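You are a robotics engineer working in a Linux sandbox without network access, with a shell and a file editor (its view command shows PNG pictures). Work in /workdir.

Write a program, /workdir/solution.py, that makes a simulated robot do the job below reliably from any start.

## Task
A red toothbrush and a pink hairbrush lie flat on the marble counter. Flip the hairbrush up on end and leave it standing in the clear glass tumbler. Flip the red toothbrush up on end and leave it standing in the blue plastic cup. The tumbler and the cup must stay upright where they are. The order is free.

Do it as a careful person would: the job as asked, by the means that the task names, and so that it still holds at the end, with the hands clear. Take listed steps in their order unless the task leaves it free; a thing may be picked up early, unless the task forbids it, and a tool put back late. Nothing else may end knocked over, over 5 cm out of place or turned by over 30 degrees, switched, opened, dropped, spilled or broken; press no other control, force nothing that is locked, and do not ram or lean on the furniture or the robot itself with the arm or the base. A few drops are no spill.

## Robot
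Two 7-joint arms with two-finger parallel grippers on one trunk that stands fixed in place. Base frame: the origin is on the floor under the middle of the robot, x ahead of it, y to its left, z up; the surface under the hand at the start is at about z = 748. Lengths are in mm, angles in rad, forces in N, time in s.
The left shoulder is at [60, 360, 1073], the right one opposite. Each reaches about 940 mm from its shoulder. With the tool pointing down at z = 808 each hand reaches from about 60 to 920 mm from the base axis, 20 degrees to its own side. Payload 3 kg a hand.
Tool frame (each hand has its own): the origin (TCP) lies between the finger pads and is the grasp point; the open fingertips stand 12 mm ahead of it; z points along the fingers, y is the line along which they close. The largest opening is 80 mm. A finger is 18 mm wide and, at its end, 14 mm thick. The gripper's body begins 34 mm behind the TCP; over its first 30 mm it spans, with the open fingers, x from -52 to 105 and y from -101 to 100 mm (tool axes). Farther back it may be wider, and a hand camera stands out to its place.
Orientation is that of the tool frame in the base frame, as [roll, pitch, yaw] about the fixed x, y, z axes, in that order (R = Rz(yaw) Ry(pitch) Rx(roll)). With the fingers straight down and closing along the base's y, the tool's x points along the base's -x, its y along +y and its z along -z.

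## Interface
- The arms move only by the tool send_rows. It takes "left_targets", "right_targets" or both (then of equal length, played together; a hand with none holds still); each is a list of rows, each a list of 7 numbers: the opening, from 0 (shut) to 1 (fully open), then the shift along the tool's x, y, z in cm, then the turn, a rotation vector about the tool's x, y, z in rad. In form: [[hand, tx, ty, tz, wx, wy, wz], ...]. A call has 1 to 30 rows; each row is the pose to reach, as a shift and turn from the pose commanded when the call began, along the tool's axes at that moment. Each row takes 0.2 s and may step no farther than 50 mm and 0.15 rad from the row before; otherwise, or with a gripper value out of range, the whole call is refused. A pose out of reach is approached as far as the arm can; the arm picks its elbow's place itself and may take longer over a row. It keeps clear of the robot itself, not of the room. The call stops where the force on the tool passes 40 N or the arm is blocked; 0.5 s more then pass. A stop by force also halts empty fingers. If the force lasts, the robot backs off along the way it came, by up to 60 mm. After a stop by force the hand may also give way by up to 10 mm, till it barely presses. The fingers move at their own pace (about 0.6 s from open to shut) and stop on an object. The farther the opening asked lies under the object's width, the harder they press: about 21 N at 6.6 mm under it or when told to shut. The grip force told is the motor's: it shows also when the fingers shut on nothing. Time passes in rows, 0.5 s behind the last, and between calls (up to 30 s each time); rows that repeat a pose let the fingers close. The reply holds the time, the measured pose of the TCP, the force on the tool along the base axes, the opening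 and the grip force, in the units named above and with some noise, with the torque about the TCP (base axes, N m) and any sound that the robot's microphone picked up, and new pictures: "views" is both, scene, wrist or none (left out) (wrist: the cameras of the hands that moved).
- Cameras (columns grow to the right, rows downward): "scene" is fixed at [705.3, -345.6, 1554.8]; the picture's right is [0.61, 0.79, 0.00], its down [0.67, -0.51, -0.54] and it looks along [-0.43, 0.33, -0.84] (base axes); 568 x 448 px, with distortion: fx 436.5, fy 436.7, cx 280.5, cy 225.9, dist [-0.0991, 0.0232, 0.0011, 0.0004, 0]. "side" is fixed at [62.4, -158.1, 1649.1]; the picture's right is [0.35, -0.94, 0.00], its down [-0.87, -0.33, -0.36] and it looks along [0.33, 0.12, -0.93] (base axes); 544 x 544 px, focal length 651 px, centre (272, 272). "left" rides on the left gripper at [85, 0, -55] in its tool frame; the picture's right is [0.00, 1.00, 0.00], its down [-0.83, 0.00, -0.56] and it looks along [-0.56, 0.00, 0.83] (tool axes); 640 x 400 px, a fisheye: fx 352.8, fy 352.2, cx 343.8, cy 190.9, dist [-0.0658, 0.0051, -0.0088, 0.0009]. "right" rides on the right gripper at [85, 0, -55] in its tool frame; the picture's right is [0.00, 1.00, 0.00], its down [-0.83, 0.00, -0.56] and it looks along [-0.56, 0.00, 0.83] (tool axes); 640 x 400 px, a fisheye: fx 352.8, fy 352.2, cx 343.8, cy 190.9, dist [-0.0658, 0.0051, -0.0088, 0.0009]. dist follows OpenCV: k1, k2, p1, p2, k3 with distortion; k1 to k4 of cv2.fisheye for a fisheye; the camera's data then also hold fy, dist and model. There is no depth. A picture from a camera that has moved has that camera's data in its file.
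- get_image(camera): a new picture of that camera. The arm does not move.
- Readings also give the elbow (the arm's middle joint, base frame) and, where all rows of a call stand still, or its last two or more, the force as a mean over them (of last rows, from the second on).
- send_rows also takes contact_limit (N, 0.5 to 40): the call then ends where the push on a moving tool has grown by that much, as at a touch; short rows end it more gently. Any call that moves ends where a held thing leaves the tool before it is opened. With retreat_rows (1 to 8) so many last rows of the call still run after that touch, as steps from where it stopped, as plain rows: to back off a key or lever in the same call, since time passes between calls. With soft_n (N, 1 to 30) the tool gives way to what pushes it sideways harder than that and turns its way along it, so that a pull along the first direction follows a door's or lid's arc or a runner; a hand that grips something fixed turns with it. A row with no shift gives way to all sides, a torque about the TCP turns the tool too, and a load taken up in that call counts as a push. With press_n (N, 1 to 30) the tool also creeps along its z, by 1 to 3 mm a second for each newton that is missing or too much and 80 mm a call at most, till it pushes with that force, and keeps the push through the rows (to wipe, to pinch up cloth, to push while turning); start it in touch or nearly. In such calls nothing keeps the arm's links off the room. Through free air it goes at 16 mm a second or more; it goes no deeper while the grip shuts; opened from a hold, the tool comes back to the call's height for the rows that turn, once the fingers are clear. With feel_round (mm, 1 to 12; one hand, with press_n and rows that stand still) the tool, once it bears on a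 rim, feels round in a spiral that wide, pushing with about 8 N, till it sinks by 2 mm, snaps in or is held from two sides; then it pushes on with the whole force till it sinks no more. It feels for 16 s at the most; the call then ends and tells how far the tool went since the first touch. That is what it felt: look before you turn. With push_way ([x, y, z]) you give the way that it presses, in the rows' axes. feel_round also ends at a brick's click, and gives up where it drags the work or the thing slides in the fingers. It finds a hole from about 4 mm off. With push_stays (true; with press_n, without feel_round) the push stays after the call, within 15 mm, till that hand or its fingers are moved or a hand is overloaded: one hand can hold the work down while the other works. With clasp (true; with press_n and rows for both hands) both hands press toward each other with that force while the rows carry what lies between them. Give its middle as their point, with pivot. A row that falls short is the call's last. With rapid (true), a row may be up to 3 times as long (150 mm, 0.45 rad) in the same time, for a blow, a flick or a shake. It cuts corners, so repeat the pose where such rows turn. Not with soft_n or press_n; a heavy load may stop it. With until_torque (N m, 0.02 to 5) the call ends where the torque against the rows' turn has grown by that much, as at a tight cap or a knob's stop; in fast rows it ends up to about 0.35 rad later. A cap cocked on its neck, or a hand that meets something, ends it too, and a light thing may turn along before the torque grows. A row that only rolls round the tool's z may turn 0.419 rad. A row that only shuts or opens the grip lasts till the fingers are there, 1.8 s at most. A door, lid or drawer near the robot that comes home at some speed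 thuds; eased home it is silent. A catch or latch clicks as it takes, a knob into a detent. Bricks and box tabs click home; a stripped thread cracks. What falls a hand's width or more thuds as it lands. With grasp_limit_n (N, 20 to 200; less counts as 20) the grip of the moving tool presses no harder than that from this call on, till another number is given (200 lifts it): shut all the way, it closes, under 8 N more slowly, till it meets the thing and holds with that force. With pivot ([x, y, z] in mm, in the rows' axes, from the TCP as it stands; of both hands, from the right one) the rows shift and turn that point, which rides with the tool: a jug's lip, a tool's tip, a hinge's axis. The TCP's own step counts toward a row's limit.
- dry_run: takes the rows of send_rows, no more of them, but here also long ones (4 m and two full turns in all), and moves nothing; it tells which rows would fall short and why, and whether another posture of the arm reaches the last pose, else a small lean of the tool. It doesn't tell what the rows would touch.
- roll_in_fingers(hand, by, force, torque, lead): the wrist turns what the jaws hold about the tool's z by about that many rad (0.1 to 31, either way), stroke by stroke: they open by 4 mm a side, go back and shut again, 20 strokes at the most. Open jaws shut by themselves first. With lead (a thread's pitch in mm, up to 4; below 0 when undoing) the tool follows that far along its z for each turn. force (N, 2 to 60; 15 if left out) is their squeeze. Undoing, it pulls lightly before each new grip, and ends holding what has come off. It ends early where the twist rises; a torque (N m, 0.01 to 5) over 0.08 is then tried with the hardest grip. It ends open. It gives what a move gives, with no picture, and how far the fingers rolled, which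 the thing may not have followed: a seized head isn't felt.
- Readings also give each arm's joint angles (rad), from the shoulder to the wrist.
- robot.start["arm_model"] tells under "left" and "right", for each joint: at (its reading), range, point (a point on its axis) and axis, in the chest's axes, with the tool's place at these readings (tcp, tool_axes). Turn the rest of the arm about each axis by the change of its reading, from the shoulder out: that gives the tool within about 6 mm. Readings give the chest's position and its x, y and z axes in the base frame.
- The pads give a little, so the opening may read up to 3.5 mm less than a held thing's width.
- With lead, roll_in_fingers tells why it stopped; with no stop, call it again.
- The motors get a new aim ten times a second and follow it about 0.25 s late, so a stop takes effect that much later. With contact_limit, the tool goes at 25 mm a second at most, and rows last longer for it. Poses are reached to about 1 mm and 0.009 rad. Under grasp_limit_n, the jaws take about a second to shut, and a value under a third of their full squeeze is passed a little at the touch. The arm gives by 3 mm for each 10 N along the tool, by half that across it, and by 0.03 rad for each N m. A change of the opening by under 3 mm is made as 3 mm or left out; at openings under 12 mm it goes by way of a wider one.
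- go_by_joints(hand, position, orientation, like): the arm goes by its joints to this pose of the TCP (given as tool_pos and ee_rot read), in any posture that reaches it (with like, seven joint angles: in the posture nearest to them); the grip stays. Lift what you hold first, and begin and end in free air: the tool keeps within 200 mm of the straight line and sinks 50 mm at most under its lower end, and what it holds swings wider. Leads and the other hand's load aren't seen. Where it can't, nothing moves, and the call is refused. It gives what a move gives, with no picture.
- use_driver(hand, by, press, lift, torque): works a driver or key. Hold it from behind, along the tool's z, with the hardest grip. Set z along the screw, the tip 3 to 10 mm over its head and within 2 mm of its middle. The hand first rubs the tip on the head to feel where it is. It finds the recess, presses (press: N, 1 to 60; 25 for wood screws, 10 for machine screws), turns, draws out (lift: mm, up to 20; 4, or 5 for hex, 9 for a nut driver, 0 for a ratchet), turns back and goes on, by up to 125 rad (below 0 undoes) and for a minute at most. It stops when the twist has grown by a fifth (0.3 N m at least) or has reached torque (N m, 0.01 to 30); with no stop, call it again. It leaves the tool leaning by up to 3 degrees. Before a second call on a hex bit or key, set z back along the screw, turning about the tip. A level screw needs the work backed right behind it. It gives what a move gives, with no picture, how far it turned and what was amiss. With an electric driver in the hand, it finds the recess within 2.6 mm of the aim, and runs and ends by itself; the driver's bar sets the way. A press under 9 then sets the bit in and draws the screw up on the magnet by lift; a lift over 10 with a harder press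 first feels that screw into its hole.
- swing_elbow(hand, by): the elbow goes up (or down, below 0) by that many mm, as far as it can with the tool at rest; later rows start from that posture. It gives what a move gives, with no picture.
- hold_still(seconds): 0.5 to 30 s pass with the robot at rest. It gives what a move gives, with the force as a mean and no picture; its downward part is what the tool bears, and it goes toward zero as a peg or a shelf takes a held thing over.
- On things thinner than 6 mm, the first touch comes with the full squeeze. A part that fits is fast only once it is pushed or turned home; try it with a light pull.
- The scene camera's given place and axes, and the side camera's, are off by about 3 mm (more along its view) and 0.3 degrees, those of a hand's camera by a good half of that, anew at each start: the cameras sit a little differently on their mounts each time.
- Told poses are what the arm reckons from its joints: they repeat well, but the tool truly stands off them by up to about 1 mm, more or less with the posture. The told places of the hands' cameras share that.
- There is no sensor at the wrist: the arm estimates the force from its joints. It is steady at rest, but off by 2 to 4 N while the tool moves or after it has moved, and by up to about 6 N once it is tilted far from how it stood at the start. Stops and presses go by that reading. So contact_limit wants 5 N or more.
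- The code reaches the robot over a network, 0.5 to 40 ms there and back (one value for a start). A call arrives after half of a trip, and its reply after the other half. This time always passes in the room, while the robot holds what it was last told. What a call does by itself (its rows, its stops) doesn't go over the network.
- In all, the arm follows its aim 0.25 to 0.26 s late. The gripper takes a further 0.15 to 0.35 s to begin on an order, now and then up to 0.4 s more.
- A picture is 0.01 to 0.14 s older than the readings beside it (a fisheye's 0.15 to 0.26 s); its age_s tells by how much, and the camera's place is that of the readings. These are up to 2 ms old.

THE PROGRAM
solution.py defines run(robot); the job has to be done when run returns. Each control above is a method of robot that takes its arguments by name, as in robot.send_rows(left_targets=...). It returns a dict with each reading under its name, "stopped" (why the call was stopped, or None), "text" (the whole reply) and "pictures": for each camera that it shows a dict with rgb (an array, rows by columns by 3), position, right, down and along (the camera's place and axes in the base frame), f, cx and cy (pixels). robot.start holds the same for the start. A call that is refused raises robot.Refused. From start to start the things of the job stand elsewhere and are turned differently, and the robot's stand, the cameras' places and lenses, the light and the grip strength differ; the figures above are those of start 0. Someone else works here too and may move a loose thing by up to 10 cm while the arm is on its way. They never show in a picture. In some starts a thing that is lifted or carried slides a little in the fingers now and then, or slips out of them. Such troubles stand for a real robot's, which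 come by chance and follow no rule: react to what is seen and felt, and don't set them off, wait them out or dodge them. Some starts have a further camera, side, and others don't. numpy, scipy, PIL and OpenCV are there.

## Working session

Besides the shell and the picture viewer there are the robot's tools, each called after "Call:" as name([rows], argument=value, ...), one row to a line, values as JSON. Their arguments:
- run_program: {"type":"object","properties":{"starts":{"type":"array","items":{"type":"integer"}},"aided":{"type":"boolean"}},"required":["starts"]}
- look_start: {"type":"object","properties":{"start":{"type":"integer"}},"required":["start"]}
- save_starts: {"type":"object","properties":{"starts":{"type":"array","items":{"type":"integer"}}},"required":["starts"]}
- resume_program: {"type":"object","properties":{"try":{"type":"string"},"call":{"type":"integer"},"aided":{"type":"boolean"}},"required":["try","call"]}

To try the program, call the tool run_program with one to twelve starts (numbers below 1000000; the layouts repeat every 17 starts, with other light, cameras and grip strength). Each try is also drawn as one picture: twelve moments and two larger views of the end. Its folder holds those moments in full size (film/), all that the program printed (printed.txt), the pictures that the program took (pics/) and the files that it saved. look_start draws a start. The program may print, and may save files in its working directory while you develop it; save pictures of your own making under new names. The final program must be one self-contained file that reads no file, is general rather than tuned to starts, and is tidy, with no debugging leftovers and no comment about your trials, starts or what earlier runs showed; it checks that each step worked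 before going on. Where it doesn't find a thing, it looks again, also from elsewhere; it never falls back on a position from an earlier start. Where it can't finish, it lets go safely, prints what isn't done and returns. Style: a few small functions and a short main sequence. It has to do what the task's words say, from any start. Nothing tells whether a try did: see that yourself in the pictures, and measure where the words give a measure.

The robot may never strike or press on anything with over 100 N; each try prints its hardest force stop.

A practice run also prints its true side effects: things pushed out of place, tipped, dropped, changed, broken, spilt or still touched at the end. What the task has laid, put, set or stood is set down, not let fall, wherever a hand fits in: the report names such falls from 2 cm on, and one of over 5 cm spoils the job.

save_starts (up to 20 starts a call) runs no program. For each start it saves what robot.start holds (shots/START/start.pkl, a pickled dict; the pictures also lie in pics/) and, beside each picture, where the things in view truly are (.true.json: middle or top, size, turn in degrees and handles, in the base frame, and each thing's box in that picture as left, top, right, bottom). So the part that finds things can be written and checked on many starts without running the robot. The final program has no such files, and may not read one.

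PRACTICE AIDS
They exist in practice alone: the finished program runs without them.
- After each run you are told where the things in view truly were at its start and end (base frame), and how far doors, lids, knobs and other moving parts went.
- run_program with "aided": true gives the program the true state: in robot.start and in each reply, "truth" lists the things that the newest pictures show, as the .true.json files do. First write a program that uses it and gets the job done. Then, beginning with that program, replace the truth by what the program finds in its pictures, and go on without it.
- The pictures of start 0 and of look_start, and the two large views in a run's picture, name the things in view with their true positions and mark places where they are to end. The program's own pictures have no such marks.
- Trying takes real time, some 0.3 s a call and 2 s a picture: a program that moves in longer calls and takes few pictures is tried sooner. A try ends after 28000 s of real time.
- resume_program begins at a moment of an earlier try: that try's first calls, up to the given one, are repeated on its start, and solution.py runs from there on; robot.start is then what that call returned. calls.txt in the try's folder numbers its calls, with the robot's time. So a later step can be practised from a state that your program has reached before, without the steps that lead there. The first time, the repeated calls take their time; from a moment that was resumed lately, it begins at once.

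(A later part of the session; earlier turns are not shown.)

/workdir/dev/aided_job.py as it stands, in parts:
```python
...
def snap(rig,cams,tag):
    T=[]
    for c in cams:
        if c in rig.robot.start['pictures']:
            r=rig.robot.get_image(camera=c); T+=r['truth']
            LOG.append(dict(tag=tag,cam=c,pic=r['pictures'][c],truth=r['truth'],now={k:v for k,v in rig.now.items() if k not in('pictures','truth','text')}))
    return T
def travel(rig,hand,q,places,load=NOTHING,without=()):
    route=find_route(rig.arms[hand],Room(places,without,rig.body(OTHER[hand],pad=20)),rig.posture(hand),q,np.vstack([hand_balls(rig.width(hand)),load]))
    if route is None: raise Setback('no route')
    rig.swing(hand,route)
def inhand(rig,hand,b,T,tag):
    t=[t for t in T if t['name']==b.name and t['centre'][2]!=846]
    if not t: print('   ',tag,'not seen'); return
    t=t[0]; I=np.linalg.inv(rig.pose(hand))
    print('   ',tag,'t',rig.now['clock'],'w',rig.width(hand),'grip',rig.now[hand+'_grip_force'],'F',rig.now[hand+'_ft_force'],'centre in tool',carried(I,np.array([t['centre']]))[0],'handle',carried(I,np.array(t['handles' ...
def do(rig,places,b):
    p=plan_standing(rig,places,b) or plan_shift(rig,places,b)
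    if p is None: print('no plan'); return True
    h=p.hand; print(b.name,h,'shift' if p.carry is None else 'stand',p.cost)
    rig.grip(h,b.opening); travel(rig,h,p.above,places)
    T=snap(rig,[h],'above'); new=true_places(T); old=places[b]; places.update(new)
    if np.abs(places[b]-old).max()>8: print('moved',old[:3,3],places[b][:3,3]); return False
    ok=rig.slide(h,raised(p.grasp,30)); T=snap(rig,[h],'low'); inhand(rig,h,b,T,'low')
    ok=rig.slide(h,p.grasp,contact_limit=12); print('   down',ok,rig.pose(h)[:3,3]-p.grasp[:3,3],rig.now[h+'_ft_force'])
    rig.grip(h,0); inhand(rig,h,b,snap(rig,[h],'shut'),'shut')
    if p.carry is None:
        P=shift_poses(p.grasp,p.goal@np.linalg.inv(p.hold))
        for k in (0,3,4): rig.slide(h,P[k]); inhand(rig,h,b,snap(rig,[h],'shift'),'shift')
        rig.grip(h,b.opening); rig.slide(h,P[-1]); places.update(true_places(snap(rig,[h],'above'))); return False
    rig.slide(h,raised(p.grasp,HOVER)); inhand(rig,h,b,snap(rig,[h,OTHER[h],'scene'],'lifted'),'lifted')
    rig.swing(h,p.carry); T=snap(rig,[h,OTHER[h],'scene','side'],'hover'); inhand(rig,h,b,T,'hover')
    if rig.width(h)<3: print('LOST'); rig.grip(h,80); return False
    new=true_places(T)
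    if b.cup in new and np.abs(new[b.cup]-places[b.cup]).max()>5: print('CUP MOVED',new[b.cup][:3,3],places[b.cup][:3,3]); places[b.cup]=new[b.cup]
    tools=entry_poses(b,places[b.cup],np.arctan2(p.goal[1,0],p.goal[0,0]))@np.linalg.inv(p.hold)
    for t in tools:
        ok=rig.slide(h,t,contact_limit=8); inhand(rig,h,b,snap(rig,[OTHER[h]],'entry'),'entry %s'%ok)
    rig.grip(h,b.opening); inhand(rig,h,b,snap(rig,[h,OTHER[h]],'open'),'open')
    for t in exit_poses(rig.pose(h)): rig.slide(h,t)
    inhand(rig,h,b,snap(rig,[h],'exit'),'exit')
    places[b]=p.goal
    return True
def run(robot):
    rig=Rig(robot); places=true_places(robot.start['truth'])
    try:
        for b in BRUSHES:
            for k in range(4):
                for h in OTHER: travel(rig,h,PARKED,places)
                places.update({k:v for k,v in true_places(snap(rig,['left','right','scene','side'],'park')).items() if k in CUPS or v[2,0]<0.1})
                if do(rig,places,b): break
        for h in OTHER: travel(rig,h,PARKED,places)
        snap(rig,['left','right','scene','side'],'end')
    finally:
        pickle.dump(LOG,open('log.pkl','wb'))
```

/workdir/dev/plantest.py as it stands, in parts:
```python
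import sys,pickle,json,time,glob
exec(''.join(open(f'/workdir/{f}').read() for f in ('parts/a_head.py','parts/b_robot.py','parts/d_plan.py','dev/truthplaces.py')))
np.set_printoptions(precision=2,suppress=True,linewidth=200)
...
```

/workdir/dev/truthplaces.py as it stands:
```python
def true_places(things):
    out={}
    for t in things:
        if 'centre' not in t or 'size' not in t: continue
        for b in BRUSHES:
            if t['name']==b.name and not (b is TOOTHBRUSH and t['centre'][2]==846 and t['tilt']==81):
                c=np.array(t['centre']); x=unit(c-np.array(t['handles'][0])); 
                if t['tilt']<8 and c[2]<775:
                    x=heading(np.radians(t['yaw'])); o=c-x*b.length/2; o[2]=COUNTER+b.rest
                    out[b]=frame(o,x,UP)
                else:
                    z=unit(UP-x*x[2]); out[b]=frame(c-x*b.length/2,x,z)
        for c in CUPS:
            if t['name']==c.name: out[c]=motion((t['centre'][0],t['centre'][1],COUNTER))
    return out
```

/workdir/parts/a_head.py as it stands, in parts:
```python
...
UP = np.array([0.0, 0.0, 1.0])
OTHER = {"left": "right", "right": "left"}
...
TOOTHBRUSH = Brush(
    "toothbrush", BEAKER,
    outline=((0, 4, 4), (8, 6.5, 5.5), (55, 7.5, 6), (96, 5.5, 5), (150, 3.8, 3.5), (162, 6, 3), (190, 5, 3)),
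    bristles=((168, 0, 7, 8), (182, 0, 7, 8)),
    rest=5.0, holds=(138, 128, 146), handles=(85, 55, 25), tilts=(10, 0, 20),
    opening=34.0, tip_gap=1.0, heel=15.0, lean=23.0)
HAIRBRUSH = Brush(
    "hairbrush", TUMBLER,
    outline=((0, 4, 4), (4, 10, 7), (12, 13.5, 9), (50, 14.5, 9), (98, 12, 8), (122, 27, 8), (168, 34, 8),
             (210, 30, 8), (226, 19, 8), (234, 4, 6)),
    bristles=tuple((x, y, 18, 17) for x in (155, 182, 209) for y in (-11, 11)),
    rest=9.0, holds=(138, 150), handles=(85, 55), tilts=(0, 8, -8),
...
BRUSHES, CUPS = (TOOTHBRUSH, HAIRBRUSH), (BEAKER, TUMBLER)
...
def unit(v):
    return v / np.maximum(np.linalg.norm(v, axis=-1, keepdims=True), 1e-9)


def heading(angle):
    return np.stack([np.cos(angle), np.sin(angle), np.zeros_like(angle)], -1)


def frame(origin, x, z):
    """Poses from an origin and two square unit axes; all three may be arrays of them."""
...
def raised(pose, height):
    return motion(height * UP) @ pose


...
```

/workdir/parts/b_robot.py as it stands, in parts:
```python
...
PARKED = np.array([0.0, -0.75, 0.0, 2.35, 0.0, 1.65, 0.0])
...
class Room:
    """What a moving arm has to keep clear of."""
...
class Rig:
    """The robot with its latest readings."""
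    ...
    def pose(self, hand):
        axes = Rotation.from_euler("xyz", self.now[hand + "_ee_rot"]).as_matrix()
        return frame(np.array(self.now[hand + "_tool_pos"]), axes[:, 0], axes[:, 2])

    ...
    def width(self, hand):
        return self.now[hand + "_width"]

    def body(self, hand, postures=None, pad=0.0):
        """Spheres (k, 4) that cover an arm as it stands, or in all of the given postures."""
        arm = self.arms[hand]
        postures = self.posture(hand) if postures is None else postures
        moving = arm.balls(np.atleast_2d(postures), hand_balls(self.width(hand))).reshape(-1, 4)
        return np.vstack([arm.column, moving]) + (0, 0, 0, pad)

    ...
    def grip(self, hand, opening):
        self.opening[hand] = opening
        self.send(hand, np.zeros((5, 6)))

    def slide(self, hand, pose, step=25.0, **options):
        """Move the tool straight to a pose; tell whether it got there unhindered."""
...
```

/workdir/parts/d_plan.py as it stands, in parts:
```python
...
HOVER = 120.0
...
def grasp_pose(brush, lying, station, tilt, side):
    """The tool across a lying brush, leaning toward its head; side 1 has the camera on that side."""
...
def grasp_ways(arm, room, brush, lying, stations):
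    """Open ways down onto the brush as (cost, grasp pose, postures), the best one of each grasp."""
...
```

View /workdir/runs/004_start13/film.png

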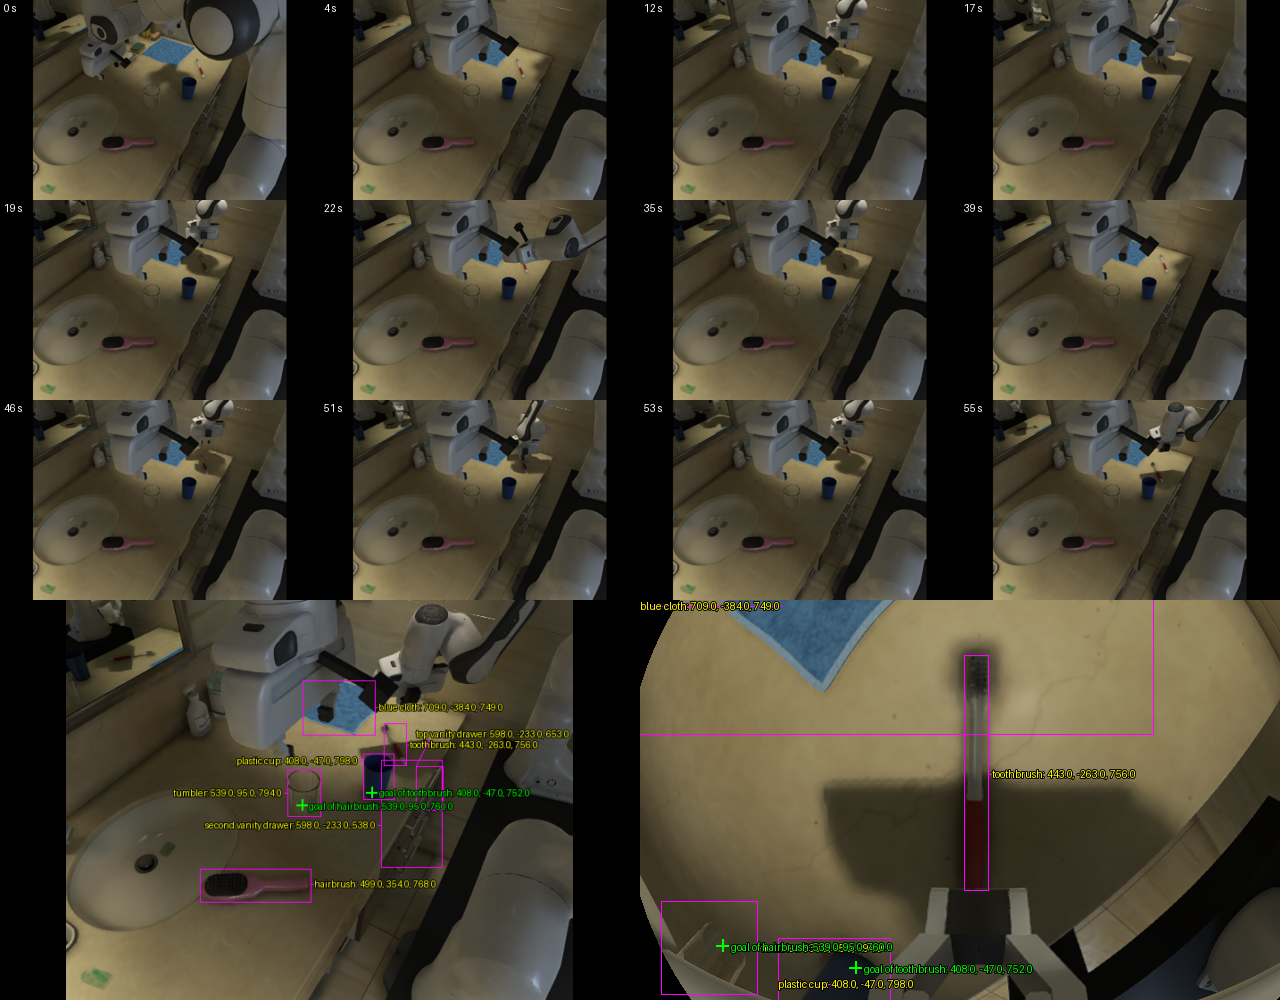

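```bash
cd /workdir; python3 - <<'EOF'
p='dev/aided_job.py'; s=open(p).read()
s=s.replace("LOG=[]\n","LOG=[]\n_tr=open('trace.txt','w')\nimport builtins\ndef print(*a): builtins.print(*a,file=_tr,flush=True)\n")
s=s.replace("""T=snap(rig,[h],'low'); inhand(rig,h,b,T,'low')
""","""T=snap(rig,[h],'low'); new=true_places(T); places.update(new)
    if np.abs(places[b]-old).max()>8: print('moved late',old[:3,3],places[b][:3,3]); rig.slide(h,raised(p.grasp,HOVER)); return False
""")
s=s.replace("""                if do(rig,places,b): break
""","""                try:
                    if do(rig,places,b): break
                except Setback as e:
                    print('SETBACK',rig.now['clock'],e)
                    for h in OTHER: rig.grip(h,80)
""").replace("if k in CUPS or v[2,0]<0.1","if k in CUPS or abs(v[2,0])<0.3").replace("range(4)","range(5)")
open(p,'w').write(s)
p='dev/truthplaces.py'; s=open(p).read()
s=s.replace("if t['tilt']<8 and c[2]<775:","if t['foot_top_z'][1]<825:").replace("x=heading(np.radians(t['yaw'])); o=","x2=heading(np.radians(t['yaw'])); x=x2 if t['tilt']<20 else unit(x*(1,1,0)); o=")
open(p,'w').write(s)
EOF
cat parts/a_head.py parts/b_robot.py parts/d_plan.py dev/truthplaces.py dev/aided_job.py > solution.py
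```

```text
(no output)
```

Call:
run_program(starts=[13,0,16], aided=true)

```text
start 13: the program ran to its end; ended at 136 s after 140 calls; force stops 0; side effects: none; picture: runs/005_start13/film.png
truly, at the start (base frame, mm): hairbrush middle [499.0, 354.0, 768.0], turned 34.0 degrees; tumbler top [539.0, 95.0, 760.0], turned -2.0 degrees; toothbrush middle [445.0, -309.0, 756.0], turned -55.0 degrees; beaker top [408.0, -47.0, 752.0], turned 97.0 degrees; tumbler middle [539.0, 95.0, 794.0], turned -2.0 degrees; plastic cup middle [408.0, -47.0, 798.0], turned 97.0 degrees; blue cloth middle [709.0, -384.0, 749.0], its own corners [[562.0, -529.0, 749.0], [843.0, -531.0, 749.0], [851.0, -248.0, 749.0], [569.0, -245.0, 749.0]], 100% lying open; top vanity drawer middle [598.0, -233.0, 653.0], slid to 0.0 (shut 0.0, open 575.0); bar of soap middle [885.0, -150.0, 772.0], turned -81.0 degrees; soap dish middle [885.0, -150.0, 760.0], turned -85.0 degrees; lid middle [995.0, -135.0, 949.0], turned -80.0 degrees; sponge middle [898.0, -287.0, 764.0]
truly, at the end (base frame, mm): hairbrush middle [557.0, 118.0, 865.0], turned 52.0 degrees; tumbler top [539.0, 95.0, 760.0], turned -2.0 degrees; toothbrush middle [385.0, -411.0, 756.0], turned -69.0 degrees; beaker top [408.0, -47.0, 752.0], turned 97.0 degrees
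truly, parts that move: top vanity drawer slides from 0 (shut) to 575 (open) mm: 0 at the start, 0 to 0 on the way, 0 at the end; second vanity drawer slides from 0 (shut) to 575 (open) mm: 0 at the start, 0 to 0 on the way, 0 at the end; third vanity drawer slides from 0 (shut) to 575 (open) mm: 0 at the start, 0 to 0 on the way, 0 at the end; socket switch turns from -7 (shut) to 7 (open) degrees: -7 at the start, -7 to -7 on the way, -7 at the end; pop-up drain stopper slides from 0 (shut) to 10 (open) mm: -0 at the start, -0 to -0 on the way, -0 at the end

start 0: the program crashed; ended at 69 s after 60 calls; force stops 0; side effects: none; picture: runs/005_start0/film.png
truly, at the start (base frame, mm): hairbrush middle [401.0, 42.0, 768.0], turned -18.0 degrees; tumbler top [442.0, -230.0, 760.0], turned -19.0 degrees; toothbrush middle [323.0, -176.0, 756.0], turned -66.0 degrees; beaker top [551.0, -220.0, 752.0], turned -90.0 degrees; tumbler middle [442.0, -230.0, 794.0], turned -19.0 degrees; plastic cup middle [551.0, -220.0, 798.0], turned -90.0 degrees; blue cloth middle [609.0, -434.0, 749.0], its own corners [[462.0, -579.0, 749.0], [743.0, -581.0, 749.0], [751.0, -298.0, 749.0], [470.0, -295.0, 749.0]], 100% lying open; top vanity drawer middle [498.0, -283.0, 653.0], slid to 0.0 (shut 0.0, open 575.0)
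truly, at the end (base frame, mm): hairbrush middle [401.0, 42.0, 768.0], turned -18.0 degrees; tumbler top [442.0, -230.0, 760.0], turned -19.0 degrees; toothbrush middle [569.0, -216.0, 838.0], turned 16.0 degrees; beaker top [551.0, -220.0, 752.0], turned -90.0 degrees; plastic cup middle [551.0, -220.0, 798.0], turned -90.0 degrees; tumbler middle [442.0, -230.0, 794.0], turned -19.0 degrees; blue cloth middle [609.0, -434.0, 749.0], its own corners [[462.0, -579.0, 749.0], [743.0, -581.0, 749.0], [751.0, -298.0, 749.0], [470.0, -295.0, 749.0]], 100% lying open; bar of soap middle [785.0, -200.0, 772.0], turned -81.0 degrees; top vanity drawer middle [498.0, -283.0, 653.0], slid to 0.0 (shut 0.0, open 575.0); soap dish middle [785.0, -200.0, 760.0], turned -85.0 degrees; lid middle [895.0, -185.0, 949.0], turned -80.0 degrees; sponge middle [798.0, -337.0, 764.0]; mouthwash bottle middle [895.0, -185.0, 854.0], turned -80.0 degrees; spray bottle trigger middle [833.0, -517.0, 973.0], turned to -0.0 degrees (shut 0.0, open 20.0); toothbrush middle [875.0, -386.0, 846.0], turned 134.0 degrees; soap pump bottle pump middle [897.0, -60.0, 906.0], slid to -0.0 (shut 0.0, open 13.0)
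truly, parts that move: top vanity drawer slides from 0 (shut) to 575 (open) mm: 0 at the start, 0 to 0 on the way, 0 at the end; second vanity drawer slides from 0 (shut) to 575 (open) mm: 0 at the start, 0 to 0 on the way, 0 at the end; third vanity drawer slides from 0 (shut) to 575 (open) mm: 0 at the start, 0 to 0 on the way, 0 at the end; soap pump bottle pump slides from 0 (shut) to 13 (open) mm: -0 at the start, -0 to -0 on the way, -0 at the end; spray bottle trigger turns from 0 (shut) to 20 (open) degrees: -0 at the start, -0 to -0 on the way, -0 at the end
Traceback (most recent call last):
  File "solution.py", line 576, in run
    for h in OTHER: travel(rig,h,PARKED,places)
                    ~~~~~~^^^^^^^^^^^^^^^^^^^^^
  File "solution.py", line 536, in travel
    if route is None: raise Setback('no route')
                      ^^^^^^^^^^^^^^^^^^^^^^^^^
<run_path>.Setback: no route

start 16: the program ran to its end; ended at 135 s after 149 calls; force stops 0; side effects: none; picture: runs/005_start16/film.png
truly, at the start (base frame, mm): hairbrush middle [574.0, 280.0, 768.0], turned 88.0 degrees; tumbler top [440.0, -10.0, 760.0], turned -158.0 degrees; toothbrush middle [472.0, -399.0, 756.0], turned -58.0 degrees; beaker top [625.0, 0.0, 752.0], turned 146.0 degrees; plastic cup middle [625.0, 0.0, 798.0], turned 146.0 degrees; tumbler middle [440.0, -10.0, 794.0], turned -158.0 degrees
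truly, at the end (base frame, mm): hairbrush middle [464.0, 7.0, 865.0], turned 36.0 degrees; toothbrush middle [529.0, -388.0, 756.0], turned -51.0 degrees; beaker top [625.0, 0.0, 752.0], turned 146.0 degrees
truly, parts that move: top vanity drawer slides from 0 (shut) to 575 (open) mm: 0 at the start, 0 to 0 on the way, 0 at the end; second vanity drawer slides from 0 (shut) to 575 (open) mm: 0 at the start, 0 to 0 on the way, 0 at the end; third vanity drawer slides from 0 (shut) to 575 (open) mm: 0 at the start, 0 to 0 on the way, 0 at the end; pop-up drain stopper slides from 0 (shut) to 10 (open) mm: -0 at the start, -0 to -0 on the way, -0 at the end
```

```bash
cd /workdir; for d in runs/005* runs/006* runs/007*; do echo $d; cut -c1-190 $d/trace.txt | sed 's/centre in tool/c/; s/handle/h/; s/None$//; s/  */ /g'; done
```

```text
runs/005_start0
toothbrush left shift 5.5360858827036825
 down True [ 0.42 -0.33 0.02] [-1.6, -0.2, 2.0]
 shut t 17.8 w 12.2 grip 21.5 F [-1.3, 0.0, 1.5] c [ 8.95 -0.58 4.89] h [-28.22 -0.43 15.64] tilt 0 ftz [748.0, 765.0] 
 shift t 18.7 w 12.2 grip 21.0 F [-1.4, 0.8, -1.2] c [ 9.09 -1.22 5. ] h [-28.11 -0.74 15.6 ] tilt 0 ftz [760.0, 777.0] 
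 shift t 20.6 w 12.2 grip 20.9 F [-0.2, -0.9, -1.5] c [ 8.43 -0.84 4.08] h [-28.12 -0.83 15.66] tilt 0 ftz [760.0, 777.0] 
 shift t 21.6 w 12.2 grip 21.2 F [-0.9, 0.9, 0.5] c [ 8.3 -0.05 5.05] h [-28.5 -0.69 15.54] tilt 1 ftz [748.0, 765.0] 
toothbrush left stand 9.467471642427014
 down True [ 0.57 -0.24 0.42] [-0.4, 0.3, -0.2]
 shut t 44.1 w 7.7 grip 21.0 F [0.6, 1.5, 2.9] c [-43.53 -0.4 14.14] h [-80.26 -0.14 24.73] tilt 2 ftz [748.0, 765.0] 
 lifted t 45.9 w 7.7 grip 20.8 F [-1.8, -1.3, -0.7] c [-43.72 -0.57 14.39] h [-80.43 0.78 24.9 ] tilt 2 ftz [868.0, 885.0] 
 hover t 54.7 w 7.7 grip 21.3 F [3.2, 0.5, 2.7] c [-44.22 -0.51 14.8 ] h [-80.63 -0.47 25.65] tilt 84 ftz [882.0, 1073.0] 
 entry True t 55.7 w 7.7 grip 21.3 F [2.5, 0.3, 2.0] c [-43.38 -0.45 15.11] h [-80.95 -0.91 25.61] tilt 83 ftz [881.0, 1072.0] 
 entry True t 59.7 w 7.7 grip 21.1 F [2.0, 0.5, 0.7] c [-43.56 -0.65 14.21] h [-80.03 -1.08 25.04] tilt 81 ftz [799.0, 989.0] 
 entry True t 62.2 w 7.7 grip 20.8 F [3.2, -0.9, 3.1] c [-44. -0.51 14.46] h [-80.05 -0.61 24.92] tilt 74 ftz [758.0, 945.0] 
 entry True t 63.6 w 7.7 grip 20.5 F [1.8, -0.6, 2.7] c [-43.1 -1.38 14.24] h [-79.98 -0.62 25.37] tilt 67 ftz [751.0, 932.0] 
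 open t 65.7 w 33.6 grip 0.0 F [1.5, -0.6, 2.0] c [-47.47 1.17 14.84] h [-84.75 0.67 21.69] tilt 61 ftz [751.0, 925.0] 
 exit t 68.8 w 33.6 grip 0.0 F [0.7, 0.3, 0.2] c [-123.08 0.92 143.55] h [-160.36 0.43 150.4 ] tilt 61 ftz [751.0, 925.0] 
runs/005_start13
toothbrush right stand 8.290436424623191
moved late [ 390.51 -231.18 753. ] [ 319.35 -262.61 753. ]
toothbrush right stand 9.568131300116429
 down True [ 0.35 -0.36 0.05] [-1.8, -0.9, 1.5]
 shut t 31.1 w 7.0 grip 43.9 F [-1.5, -0.8, 1.4] c [-42.98 -0.56 23.62] h [-77.3 -0.42 40.45] tilt 0 ftz [748.0, 765.0] 
 lifted t 32.6 w 0.0 grip 33.6 F [0.3, -0.5, -0.6] c [ 22.23 12.19 126.6 ] h [-12.71 9.16 143.27] tilt 25 ftz [746.0, 768.0] stopped in row 6 (right hand): the held t
 hover t 35.7 w 0.0 grip 33.8 F [-2.8, -2.9, -1.7] c [-216.99 323.57 170.62] h [-231.77 295.98 150.19] tilt 0 ftz [748.0, 765.0] 
LOST
toothbrush right stand 11.249825083581872
 down True [-0.04 0.09 0.72] [-1.9, 0.0, 2.2]
 shut t 51.5 w 7.0 grip 44.0 F [-1.7, 0.1, 2.2] c [43.15 -0.05 14.65] h [79.07 0.1 24.98] tilt 1 ftz [748.0, 765.0] 
 lifted t 53.2 w 7.0 grip 43.8 F [-2.1, -0.7, 0.1] c [42.93 0.27 14.52] h [78.87 0.42 24.78] tilt 1 ftz [866.0, 884.0] 
SETBACK 53.2 the right arm was refused its way: it found no way there; nothing moved
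toothbrush right stand 11.29251628810189
 down True [0.18 0.16 0.02] [-2.2, -0.7, 1.4]
 shut t 69.9 w 7.3 grip 44.4 F [-3.3, -0.1, 0.8] c [43.14 -0.16 13.99] h [79.58 -1.27 24.39] tilt 0 ftz [748.0, 765.0] 
 lifted t 71.6 w 7.3 grip 43.8 F [-0.9, -1.3, 2.0] c [43.42 -0.39 13.92] h [79.48 -0.56 24.39] tilt 0 ftz [868.0, 885.0] 
SETBACK 71.6 the right arm was refused its way: it found no way there; nothing moved
toothbrush right stand 11.279323271423563
 down True [0.14 0.49 0.22] [-1.7, 0.1, 1.6]
 shut t 88.0 w 7.3 grip 44.8 F [-1.6, 0.2, 1.6] c [43.79 -0.24 14.35] h [80.23 -1.01 24.78] tilt 1 ftz [748.0, 765.0] 
 lifted t 89.7 w 0.0 grip 32.4 F [-2.7, 0.1, 0.5] c [-14.82 3.55 118.32] h [ 21.07 3.15 131.81] tilt 5 ftz [747.0, 780.0] stopped in row 6 (right hand): the held thi
 hover t 94.8 w 0.0 grip 33.0 F [-1.2, -1.1, 0.8] c [ 358.3 133.6 -251.94] h [ 351.07 135.21 -215.13] tilt 0 ftz [748.0, 765.0] 
LOST
hairbrush left stand 8.00891982307691
 down True [ 0.21 0.32 -0.14] [-0.1, -0.7, -1.3]
 shut t 113.6 w 60.9 grip 44.3 F [-0.1, -0.1, -1.4] c [-23.34 0.01 -0.94] h [-91.64 1.05 19.5 ] tilt 3 ftz [746.0, 790.0] 
 lifted t 115.4 w 60.9 grip 44.1 F [-1.3, -0.5, -2.0] c [-23.37 -0.71 -1. ] h [-91.55 0.29 19.86] tilt 3 ftz [867.0, 911.0] 
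 hover t 120.5 w 59.8 grip 38.4 F [-1.7, 0.3, -2.7] c [-18.57 -0.58 -1.68] h [-87.21 -1.04 20.18] tilt 82 ftz [878.0, 1115.0] 
 entry True t 121.5 w 59.8 grip 38.3 F [-1.3, -0.1, -3.5] c [-19.14 -0.21 -1.13] h [-87.04 -0.04 19.68] tilt 82 ftz [878.0, 1115.0] 
 entry True t 125.3 w 59.8 grip 37.5 F [-1.1, 0.4, -2.1] c [-19.35 -0.69 -0.91] h [-87.23 -0.95 19.95] tilt 80 ftz [803.0, 1040.0] 
 entry True t 127.5 w 59.8 grip 38.4 F [-1.3, -0.8, -2.3] c [-18.97 -0.4 -1.3 ] h [-86.92 -0.6 19.01] tilt 72 ftz [768.0, 1003.0] 
 entry True t 129.0 w 59.8 grip 38.2 F [-0.7, -0.5, -3.1] c [-18.98 -0.74 -1.9 ] h [-86.87 -0.43 19.24] tilt 64 ftz [761.0, 989.0] 
 open t 130.8 w 79.8 grip 0.1 F [-0.7, -0.5, -2.5] c [-25.87 1.12 5.91] h [-96.3 -0.96 16.24] tilt 55 ftz [757.0, 972.0] 
 exit t 133.8 w 79.8 grip 0.0 F [-0.7, -0.3, -2.0] c [-99.96 1.59 136.84] h [-170.4 -0.42 147.16] tilt 55 ftz [757.0, 972.0] 
runs/005_start16
toothbrush right stand 10.741577374014923
 down True [-0.39 -0.25 0.12] [-0.5, -1.2, 1.7]
 shut t 13.8 w 7.9 grip 27.1 F [-0.3, -1.0, 1.6] c [33.43 0.52 12.48] h [69.9 0.57 22.95] tilt 0 ftz [748.0, 765.0] 
 lifted t 15.1 w 0.0 grip 21.1 F [0.1, 0.0, 0.1] c [ 6.98 1.62 107.81] h [ 43.99 0.81 118.34] tilt 4 ftz [748.0, 765.0] stopped in row 5 (right hand): the held thin
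 hover t 19.8 w 0.0 grip 20.8 F [2.8, -3.3, -2.2] c [ 367.03 145.63 -319.24] h [ 361.79 166.66 -288.44] tilt 0 ftz [748.0, 765.0] 
LOST
toothbrush right stand 10.790412435505033
 down True [ 0.38 -0.21 0.42] [0.5, -0.8, 3.4]
 shut t 35.9 w 7.6 grip 27.4 F [0.6, -0.8, 3.1] c [33.8 -0.03 12.74] h [70.02 0.1 23.05] tilt 1 ftz [748.0, 765.0] 
 lifted t 37.6 w 7.9 grip 26.7 F [0.2, -0.4, 0.1] c [33.25 0.39 12.31] h [69.96 -0.63 22.9 ] tilt 0 ftz [867.0, 885.0] 
SETBACK 37.6 the right arm was refused its way: it found no way there; nothing moved
toothbrush right stand 10.764231962904494
 down True [ 0.39 0.22 -0.28] [0.2, 0.4, 2.2]
 shut t 53.7 w 7.9 grip 27.1 F [0.2, 0.2, 2.1] c [33.47 -0.33 12.08] h [69.65 -1.02 22.5 ] tilt 0 ftz [748.0, 765.0] 
 lifted t 55.5 w 7.9 grip 26.8 F [0.4, -0.4, -0.6] c [33.59 -0.31 11.89] h [69.77 -1.03 22.31] tilt 0 ftz [869.0, 886.0] 
SETBACK 55.5 the right arm was refused its way: it found no way there; nothing moved
toothbrush right stand 10.763046385053855
 down True [-0.01 -0.08 0.32] [1.4, 0.8, 1.4]
 shut t 72.0 w 7.6 grip 27.3 F [1.7, 0.7, 1.4] c [33.35 0.19 12.81] h [70.31 0.08 23.52] tilt 0 ftz [748.0, 765.0] 
 lifted t 73.4 w 0.0 grip 21.3 F [0.9, 0.0, 0.3] c [ 5.28 2. 107.16] h [ 41.98 0.4 117.71] tilt 4 ftz [747.0, 766.0] stopped in row 5 (right hand): the held thin
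 hover t 78.0 w 0.0 grip 21.5 F [1.6, -1.5, -1.6] c [ 368.26 138.33 -327.81] h [ 362.78 159.33 -296.02] tilt 11 ftz [747.0, 766.0] 
LOST
toothbrush right stand 10.785213843981296
 down True [-0.32 -0.21 0.72] [0.4, -0.2, 3.0]
 shut t 94.5 w 7.9 grip 27.4 F [0.5, -0.2, 2.9] c [33.33 0.32 13.07] h [70.33 0.72 23.63] tilt 9 ftz [747.0, 766.0] 
 lifted t 96.3 w 7.9 grip 27.5 F [-1.4, 0.8, 0.7] c [32.83 0.06 12.91] h [69.85 0.71 23.4 ] tilt 9 ftz [865.0, 885.0] 
SETBACK 96.3 the right arm was refused its way: it found no way there; nothing moved
hairbrush left stand 7.7060290400580875
 down True [0.21 0.24 0.26] [-0.2, -0.5, -0.9]
 shut t 113.3 w 61.1 grip 27.5 F [-0.1, -0.4, -0.9] c [-23.2 -0.09 -0.37] h [-91.95 1.73 20.43] tilt 3 ftz [746.0, 790.0] 
 lifted t 115.1 w 61.1 grip 27.2 F [-0.2, 0.4, -1.6] c [-23.03 -0.49 0.22] h [-91.79 1.33 21.01] tilt 3 ftz [866.0, 909.0] 
 hover t 119.2 w 60.4 grip 25.0 F [1.2, -0.5, -2.6] c [-19.34 0.02 -0.41] h [-87.28 -0.04 20.27] tilt 82 ftz [877.0, 1114.0] 
 entry True t 120.3 w 60.4 grip 24.6 F [0.7, -0.3, -2.4] c [-20.09 0.03 -0.8 ] h [-87.77 0.02 20.79] tilt 82 ftz [876.0, 1114.0] 
 entry True t 124.0 w 60.4 grip 24.9 F [0.7, -0.3, -2.0] c [-19.63 0.52 -0.74] h [-87.28 0.28 20.81] tilt 80 ftz [801.0, 1039.0] 
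 entry True t 126.3 w 60.4 grip 24.9 F [0.7, -0.4, -2.5] c [-20.4 0.23 -0.53] h [-88.05 -0.15 20.44] tilt 72 ftz [768.0, 1003.0] 
 entry True t 127.8 w 60.4 grip 24.8 F [0.6, -0.1, -1.8] c [-20.4 -0.44 -0.44] h [-88.18 0.42 20.88] tilt 64 ftz [759.0, 988.0] 
 open t 129.8 w 79.9 grip 0.0 F [0.6, 0.0, -1.0] c [-25.78 -0.08 5.83] h [-96.36 0.29 15.83] tilt 56 ftz [757.0, 973.0] 
 exit t 132.9 w 79.9 grip 0.1 F [0.3, -0.1, -0.9] c [-99.78 0.02 137.1 ] h [-170.34 0.45 147.24] tilt 56 ftz [757.0, 973.0] 
runs/006*
runs/007*cut: 'runs/006*/trace.txt': No such file or directory
cut: 'runs/007*/trace.txt': No such file or directory
```

```bash
cd /workdir; cat > dev/griptest.py <<'EOF'
def run(robot):
    rig=Rig(robot); places=true_places(robot.start['truth']); b=TOOTHBRUSH; h='right'
    for k in OTHER: travel(rig,k,PARKED,places)
    w=grasp_ways(rig.arms[h],Room(places,[b],rig.body('left',pad=20)),b,places[b],(138,))
    side=np.sign(w[0][1][:3,0]@places[b][:3,0])
    rig.grip(h,34); travel(rig,h,w[0][2][0],places)
    for k,(d,tilt) in enumerate([(60,0),(60,0),(138,0),(138,10)]*4):
        for rep in range(3):
            places.update(true_places(snap(rig,[h],'above'))); g=grasp_pose(b,places[b],d,tilt,side); old=places[b]
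            rig.slide(h,raised(g,30)); places.update(true_places(snap(rig,[h],'low')))
            if np.abs(old-places[b]).max()<5: break
            print('moved'); rig.slide(h,raised(g,100))
        rig.slide(h,g,contact_limit=12); rig.grip(h,0); w0=rig.width(h)
        rig.slide(h,raised(g,HOVER)); z=rig.pose(h)[2,3]
        inhand(rig,h,b,snap(rig,[h],'x'),'d%d tilt%d w0 %.1f z %.0f'%(d,tilt,w0,z))
        if rig.width(h)>3: rig.slide(h,g); 
        if rig.now['stopped']: print('   on the way down',rig.now['stopped'])
        rig.grip(h,34); rig.slide(h,raised(g,100))
EOF
cat parts/a_head.py parts/b_robot.py parts/d_plan.py dev/truthplaces.py dev/aided_job.py dev/griptest.py > solution.py; grep -n "go_by" runs/005_start16/calls.txt | head -8;  sed -n 38,48p runs/005_start16/calls.txt
```

```text
1:1 2.2 s go_by_joints
2:2 3.7 s go_by_joints
8:8 8.3 s go_by_joints
19:19 19.8 s go_by_joints
25:25 26.0 s go_by_joints
31:31 30.4 s go_by_joints
44:44 43.7 s go_by_joints
50:50 48.3 s go_by_joints
38 37.6 s send_rows
39 37.6 s get_image
40 37.7 s get_image
41 37.7 s get_image
42 39.3 s send_rows
43 41.6 s send_rows
44 43.7 s go_by_joints
45 43.7 s get_image
46 43.8 s get_image
47 43.8 s get_image
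48 43.8 s get_image
```

Call:
run_program(starts=[16,15], aided=true)

```text
start 16: the program ran to its end; ended at 182 s after 163 calls; force stops 25, the hardest at 64 N; side effects: none; picture: runs/006_start16/film.png
truly, at the start (base frame, mm): hairbrush middle [574.0, 280.0, 768.0], turned 88.0 degrees; tumbler top [440.0, -10.0, 760.0], turned -158.0 degrees; toothbrush middle [472.0, -399.0, 756.0], turned -58.0 degrees; beaker top [625.0, 0.0, 752.0], turned 146.0 degrees; plastic cup middle [625.0, 0.0, 798.0], turned 146.0 degrees; tumbler middle [440.0, -10.0, 794.0], turned -158.0 degrees
truly, at the end (base frame, mm): hairbrush middle [574.0, 280.0, 768.0], turned 88.0 degrees; tumbler top [440.0, -10.0, 760.0], turned -158.0 degrees; toothbrush middle [598.0, -467.0, 757.0], turned -34.0 degrees; beaker top [625.0, 0.0, 752.0], turned 146.0 degrees; blue cloth middle [773.0, -419.0, 750.0], its own corners [[635.0, -549.0, 782.0], [914.0, -549.0, 767.0], [907.0, -276.0, 749.0], [626.0, -289.0, 749.0]], 100% lying open; nail brush middle [978.0, -492.0, 765.0], turned -88.0 degrees; sponge middle [998.0, -287.0, 764.0]; spray bottle trigger middle [1033.0, -467.0, 973.0], turned to -0.0 degrees (shut 0.0, open 20.0); spray bottle middle [1065.0, -485.0, 883.0], turned -30.0 degrees
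truly, parts that move: top vanity drawer slides from 0 (shut) to 575 (open) mm: 0 at the start, 0 to 0 on the way, 0 at the end; spray bottle trigger turns from 0 (shut) to 20 (open) degrees: -0 at the start, -0 to -0 on the way, -0 at the end

start 15: the program ran to its end; ended at 214 s after 168 calls; force stops 2, the hardest at 40 N; side effects: none; picture: runs/006_start15/film.png
truly, at the start (base frame, mm): hairbrush middle [522.0, 292.0, 768.0], turned 114.0 degrees; tumbler top [508.0, -31.0, 760.0], turned 160.0 degrees; toothbrush middle [583.0, -193.0, 756.0], turned 34.0 degrees; beaker top [608.0, -333.0, 752.0], turned 173.0 degrees; plastic cup middle [608.0, -333.0, 798.0], turned 173.0 degrees; tumbler middle [508.0, -31.0, 794.0], turned 160.0 degrees
truly, at the end (base frame, mm): hairbrush middle [522.0, 292.0, 768.0], turned 114.0 degrees; tumbler top [508.0, -31.0, 760.0], turned 160.0 degrees; toothbrush middle [637.0, -204.0, 756.0], turned 36.0 degrees; beaker top [606.0, -338.0, 752.0], turned 178.0 degrees; plastic cup middle [606.0, -338.0, 798.0], turned 178.0 degrees; tumbler middle [508.0, -31.0, 794.0], turned 160.0 degrees; bar of soap middle [1035.0, -300.0, 772.0], turned -81.0 degrees; soap dish middle [1035.0, -300.0, 760.0], turned -85.0 degrees; blue cloth middle [859.0, -534.0, 749.0], its own corners [[712.0, -679.0, 749.0], [993.0, -681.0, 749.0], [1001.0, -398.0, 749.0], [719.0, -395.0, 749.0]], 100% lying open
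```

```bash
cd /workdir; for d in runs/006*; do echo $d; cut -c1-220 $d/trace.txt | sed 's/centre in tool/c/; s/handle/h/; s/None$//; s/F \[[^]]*\]//;s/ftz \[[^]]*\]//; s/  */ /g'; done
```

```text
runs/006_start15
moved
 d60 tilt0 w0 13.9 z 881 t 20.9 w 13.9 grip 45.3 c [36.04 -0.21 5.23] h [-2.23 -0.02 9.3 ] tilt 0 
 on the way down stopped in row 6 (right hand): the force on the tool passed its limit at 40 N (the readings are from after the stop); the commanded pose is now the measured one
 d60 tilt0 w0 13.9 z 881 t 33.2 w 13.9 grip 44.8 c [34.54 -0.1 4.73] h [-3.73 0.09 8.81] tilt 0 
 d138 tilt0 w0 7.1 z 881 t 46.2 w 7.1 grip 45.1 c [-43.45 -0.1 5.39] h [-81.72 0.08 9.46] tilt 0 
 d138 tilt10 w0 7.3 z 882 t 58.5 w 7.3 grip 45.0 c [-43.94 0.02 13.71] h [-80.95 0.09 24.28] tilt 0 
 d60 tilt0 w0 13.9 z 881 t 71.1 w 13.9 grip 45.2 c [34.35 0. 4.8 ] h [-3.08 -0.06 8.91] tilt 0 
 d60 tilt0 w0 14.0 z 881 t 83.5 w 14.0 grip 44.7 c [34.42 -0.17 5.43] h [-3.01 -0.16 8.61] tilt 1 
 d138 tilt0 w0 7.2 z 881 t 95.9 w 7.2 grip 44.5 c [-42.61 -0.72 5.18] h [-81.44 -0.44 9.26] tilt 1 
 d138 tilt10 w0 7.3 z 882 t 108.5 w 7.2 grip 44.9 c [-43.64 0.48 14.02] h [-80.65 0.18 24.55] tilt 1 
 d60 tilt0 w0 14.1 z 881 t 121.1 w 14.1 grip 44.8 c [35.34 -0.66 3.9 ] h [-2.68 -0.55 8.9 ] tilt 0 
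 d60 tilt0 w0 13.9 z 881 t 133.5 w 13.9 grip 44.5 c [35.74 0.12 5.11] h [-3.11 0.05 8.99] tilt 1 
 on the way down stopped in row 6 (right hand): the force on the tool passed its limit at 40 N (the readings are from after the stop); the commanded pose is now the measured one
 d138 tilt0 w0 7.2 z 881 t 146.1 w 7.3 grip 45.2 c [-43.18 -0.21 4.18] h [-81.22 0.24 8.99] tilt 1 
 d138 tilt10 w0 7.3 z 882 t 158.7 w 7.3 grip 45.0 c [-44.08 0.29 14.05] h [-81.24 1.38 25.59] tilt 1 
 d60 tilt0 w0 14.0 z 881 t 171.3 w 14.0 grip 44.9 c [34.94 0.04 4.87] h [-2.27 0.22 8.8 ] tilt 1 
 d60 tilt0 w0 13.9 z 881 t 183.3 w 13.9 grip 45.0 c [34.71 -0.52 5.17] h [-3.9 -0.08 9.09] tilt 1 
 d138 tilt0 w0 7.2 z 880 t 196.3 w 7.2 grip 45.3 c [-42.87 -0.68 5.2 ] h [-80.66 0.01 9.2 ] tilt 0 
 d138 tilt10 w0 7.2 z 882 t 208.6 w 7.2 grip 45.1 c [-43.14 0.27 14.13] h [-79.65 1.39 24.64] tilt 1 
runs/006_start16
moved
 d60 tilt0 w0 14.2 z 880 t 18.4 w 14.2 grip 26.7 c [-34.37 0.47 5.43] h [3.63 0.34 9.51] tilt 1 
 d60 tilt0 w0 14.2 z 881 t 30.8 w 14.2 grip 27.1 c [-35. 0.9 4.83] h [ 3.59 -0.01 8.8 ] tilt 1 
 d138 tilt0 w0 7.3 z 881 t 44.0 w 0.0 grip 18.8 c [-24.98 18.02 124.32] h [ 10.58 3.91 128.42] tilt 2 stopped in row 6 (right hand): the held thing left the 
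 on the way down stopped in row 6 (right hand): the held thing left the tool; the commanded pose is now the measured one
 d138 tilt10 w0 0.0 z 833 t 52.4 w 0.0 grip 0.1 c [-3.14 -1.83 75.6 ] h [ 33.84 -10.16 82.25] tilt 3 stopped in row 3 (right hand): the force on the tool passe
 on the way down stopped in row 3 (right hand): the force on the tool passed its limit at 40 N (the readings are from after the stop); the commanded pose is now the measured one
 d60 tilt0 w0 14.5 z 881 t 62.3 w 14.5 grip 27.3 c [-34.99 -0.74 3.73] h [3.01 0. 7.81] tilt 3 
 d60 tilt0 w0 14.2 z 881 t 74.7 w 14.2 grip 27.0 c [-34.99 0.26 3.17] h [2.46 0.4 8.1 ] tilt 7 
 d138 tilt0 w0 0.0 z 838 t 85.5 w 0.0 grip 2.3 c [ 7.73 -10.1 81.15] h [ 45.21 -11.87 84.27] tilt 7 stopped in row 3 (right hand): the force on the tool pas
 on the way down stopped in row 3 (right hand): the force on the tool passed its limit at 46 N (the readings are from after the stop); the commanded pose is now the measured one
 d138 tilt10 w0 0.0 z 845 t 93.8 w 8.9 grip 0.1 c [ 10.01 -21.28 89.05] h [ 47.01 -23.12 95.8 ] tilt 7 stopped in row 3 (right hand): the force on the tool pas
 on the way down stopped in row 3 (right hand): the force on the tool passed its limit at 49 N (the readings are from after the stop); the commanded pose is now the measured one
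 d60 tilt0 w0 14.2 z 881 t 104.7 w 14.2 grip 26.9 c [-34.71 0.09 3.54] h [2.75 0.08 7.39] tilt 8 
 d60 tilt0 w0 14.2 z 881 t 117.1 w 14.2 grip 26.9 c [-35.13 -0.16 4.29] h [3.69 0.14 8.41] tilt 7 
 d138 tilt0 w0 0.0 z 829 t 128.1 w 8.9 grip 2.3 c [ 8.34 -9.7 71.87] h [ 46.43 -10.9 74.91] tilt 9 stopped in row 3 (right hand): the force on the tool passe
 on the way down stopped in row 3 (right hand): the force on the tool passed its limit at 40 N (the readings are from after the stop); the commanded pose is now the measured one
 d138 tilt10 w0 0.0 z 833 t 137.5 w 0.0 grip 0.1 c [ 12.91 -23. 77.63] h [ 50.55 -24.75 84.05] tilt 9 stopped in row 3 (right hand): the force on the tool pa
 on the way down stopped in row 3 (right hand): the force on the tool passed its limit at 42 N (the readings are from after the stop); the commanded pose is now the measured one
 d60 tilt0 w0 14.5 z 881 t 147.3 w 14.5 grip 26.7 c [-35.43 0.7 3.27] h [2.59 0.87 8.2 ] tilt 9 
 on the way down stopped in row 6 (right hand): the force on the tool passed its limit at 40 N (the readings are from after the stop); the commanded pose is now the measured one
 d60 tilt0 w0 14.5 z 881 t 159.8 w 14.2 grip 27.3 c [-34.09 -0.2 6.3 ] h [4.74 0.01 8.3 ] tilt 9 
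 d138 tilt0 w0 0.0 z 843 t 170.5 w 0.0 grip 0.1 c [ 3.99 -9.09 85.83] h [ 42.05 -10.37 89.1 ] tilt 6 stopped in row 3 (right hand): the force on the tool passed
 on the way down stopped in row 3 (right hand): the force on the tool passed its limit at 47 N (the readings are from after the stop); the commanded pose is now the measured one
 d138 tilt10 w0 0.0 z 844 t 178.4 w 8.9 grip 2.6 c [ 9.19 -18.91 87.71] h [ 46.89 -20.66 93.78] tilt 6 stopped in row 3 (right hand): the force on the tool pa
 on the way down stopped in row 3 (right hand): the force on the tool passed its limit at 40 N (the readings are from after the stop); the commanded pose is now the measured one
```

```bash
cd /workdir; cat > dev/griptest.py <<'EOF'
def run(robot):
    rig=Rig(robot); places=true_places(robot.start['truth'])
    for k in OTHER: travel(rig,k,PARKED,places)
    for b,h,home,tests in ((TOOTHBRUSH,'right',frame(np.array([400,-200,753.]),heading(np.radians(-30.)),UP),[(60,0),(138,10)]*8),(HAIRBRUSH,'left',None,[(138,8),(168,0)]*3)):
        home=places[b] if home is None else home
        w=grasp_ways(rig.arms[h],Room(places,[b],rig.body(OTHER[h],pad=20)),b,places[b],(60,))
        side=np.sign(w[0][1][:3,0]@places[b][:3,0])
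        rig.grip(h,b.opening); travel(rig,h,w[0][2][0],places)
        for k,(d,tilt) in enumerate(tests):
            for rep in range(3):
                places.update(true_places(snap(rig,[h],'above'))); g=grasp_pose(b,places[b],d,tilt,side); old=places[b]
                rig.slide(h,raised(g,30)); places.update(true_places(snap(rig,[h],'low')))
                if np.abs(old-places[b]).max()<5: break
                print('moved'); rig.slide(h,raised(g,100))
            rig.slide(h,g,contact_limit=12); rig.grip(h,0); w0=rig.width(h)
            g=grasp_pose(b,home,d,tilt,side)
            rig.slide(h,raised(g,HOVER)); z=rig.pose(h)[2,3]
            inhand(rig,h,b,snap(rig,[h],'x'),'d%d tilt%d w0 %.1f z %.0f'%(d,tilt,w0,z))
            if rig.width(h)>3:
                rig.slide(h,raised(g,15))
                if rig.now['stopped']: print('   on the way down',rig.now['stopped'])
                rig.slide(h,g,contact_limit=8)
            rig.grip(h,b.opening); rig.slide(h,raised(g,100))
        travel(rig,h,PARKED,places)
EOF
cat parts/a_head.py parts/b_robot.py parts/d_plan.py dev/truthplaces.py dev/aided_job.py dev/griptest.py > solution.py
```

```text
(no output)
```

Call:
run_program(starts=[13], aided=true)

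```text
start 13: the program ran to its end; ended at 314 s after 246 calls; force stops 2, the hardest at 40 N; side effects: none; picture: runs/007_start13/film.png
truly, at the start (base frame, mm): hairbrush middle [499.0, 354.0, 768.0], turned 34.0 degrees; tumbler top [539.0, 95.0, 760.0], turned -2.0 degrees; toothbrush middle [445.0, -309.0, 756.0], turned -55.0 degrees; beaker top [408.0, -47.0, 752.0], turned 97.0 degrees; tumbler middle [539.0, 95.0, 794.0], turned -2.0 degrees; plastic cup middle [408.0, -47.0, 798.0], turned 97.0 degrees; blue cloth middle [709.0, -384.0, 749.0], its own corners [[562.0, -529.0, 749.0], [843.0, -531.0, 749.0], [851.0, -248.0, 749.0], [569.0, -245.0, 749.0]], 100% lying open; top vanity drawer middle [598.0, -233.0, 653.0], slid to 0.0 (shut 0.0, open 575.0); bar of soap middle [885.0, -150.0, 772.0], turned -81.0 degrees; soap dish middle [885.0, -150.0, 760.0], turned -85.0 degrees; lid middle [995.0, -135.0, 949.0], turned -80.0 degrees; sponge middle [898.0, -287.0, 764.0]
truly, at the end (base frame, mm): hairbrush middle [498.0, 354.0, 768.0], turned 34.0 degrees; tumbler top [539.0, 95.0, 760.0], turned -2.0 degrees; toothbrush middle [483.0, -247.0, 756.0], turned -30.0 degrees; beaker top [408.0, -47.0, 752.0], turned 97.0 degrees
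truly, parts that move: top vanity drawer slides from 0 (shut) to 575 (open) mm: 0 at the start, 0 to 0 on the way, 0 at the end; second vanity drawer slides from 0 (shut) to 575 (open) mm: 0 at the start, 0 to 0 on the way, 0 at the end; third vanity drawer slides from 0 (shut) to 575 (open) mm: 0 at the start, 0 to 0 on the way, 0 at the end; pop-up drain stopper slides from 0 (shut) to 10 (open) mm: -0 at the start, -0 to -0 on the way, -0 at the end; tap lever turns from 0 (shut) to 40 (open) degrees: -0 at the start, -0 to -0 on the way, -0 at the end
```

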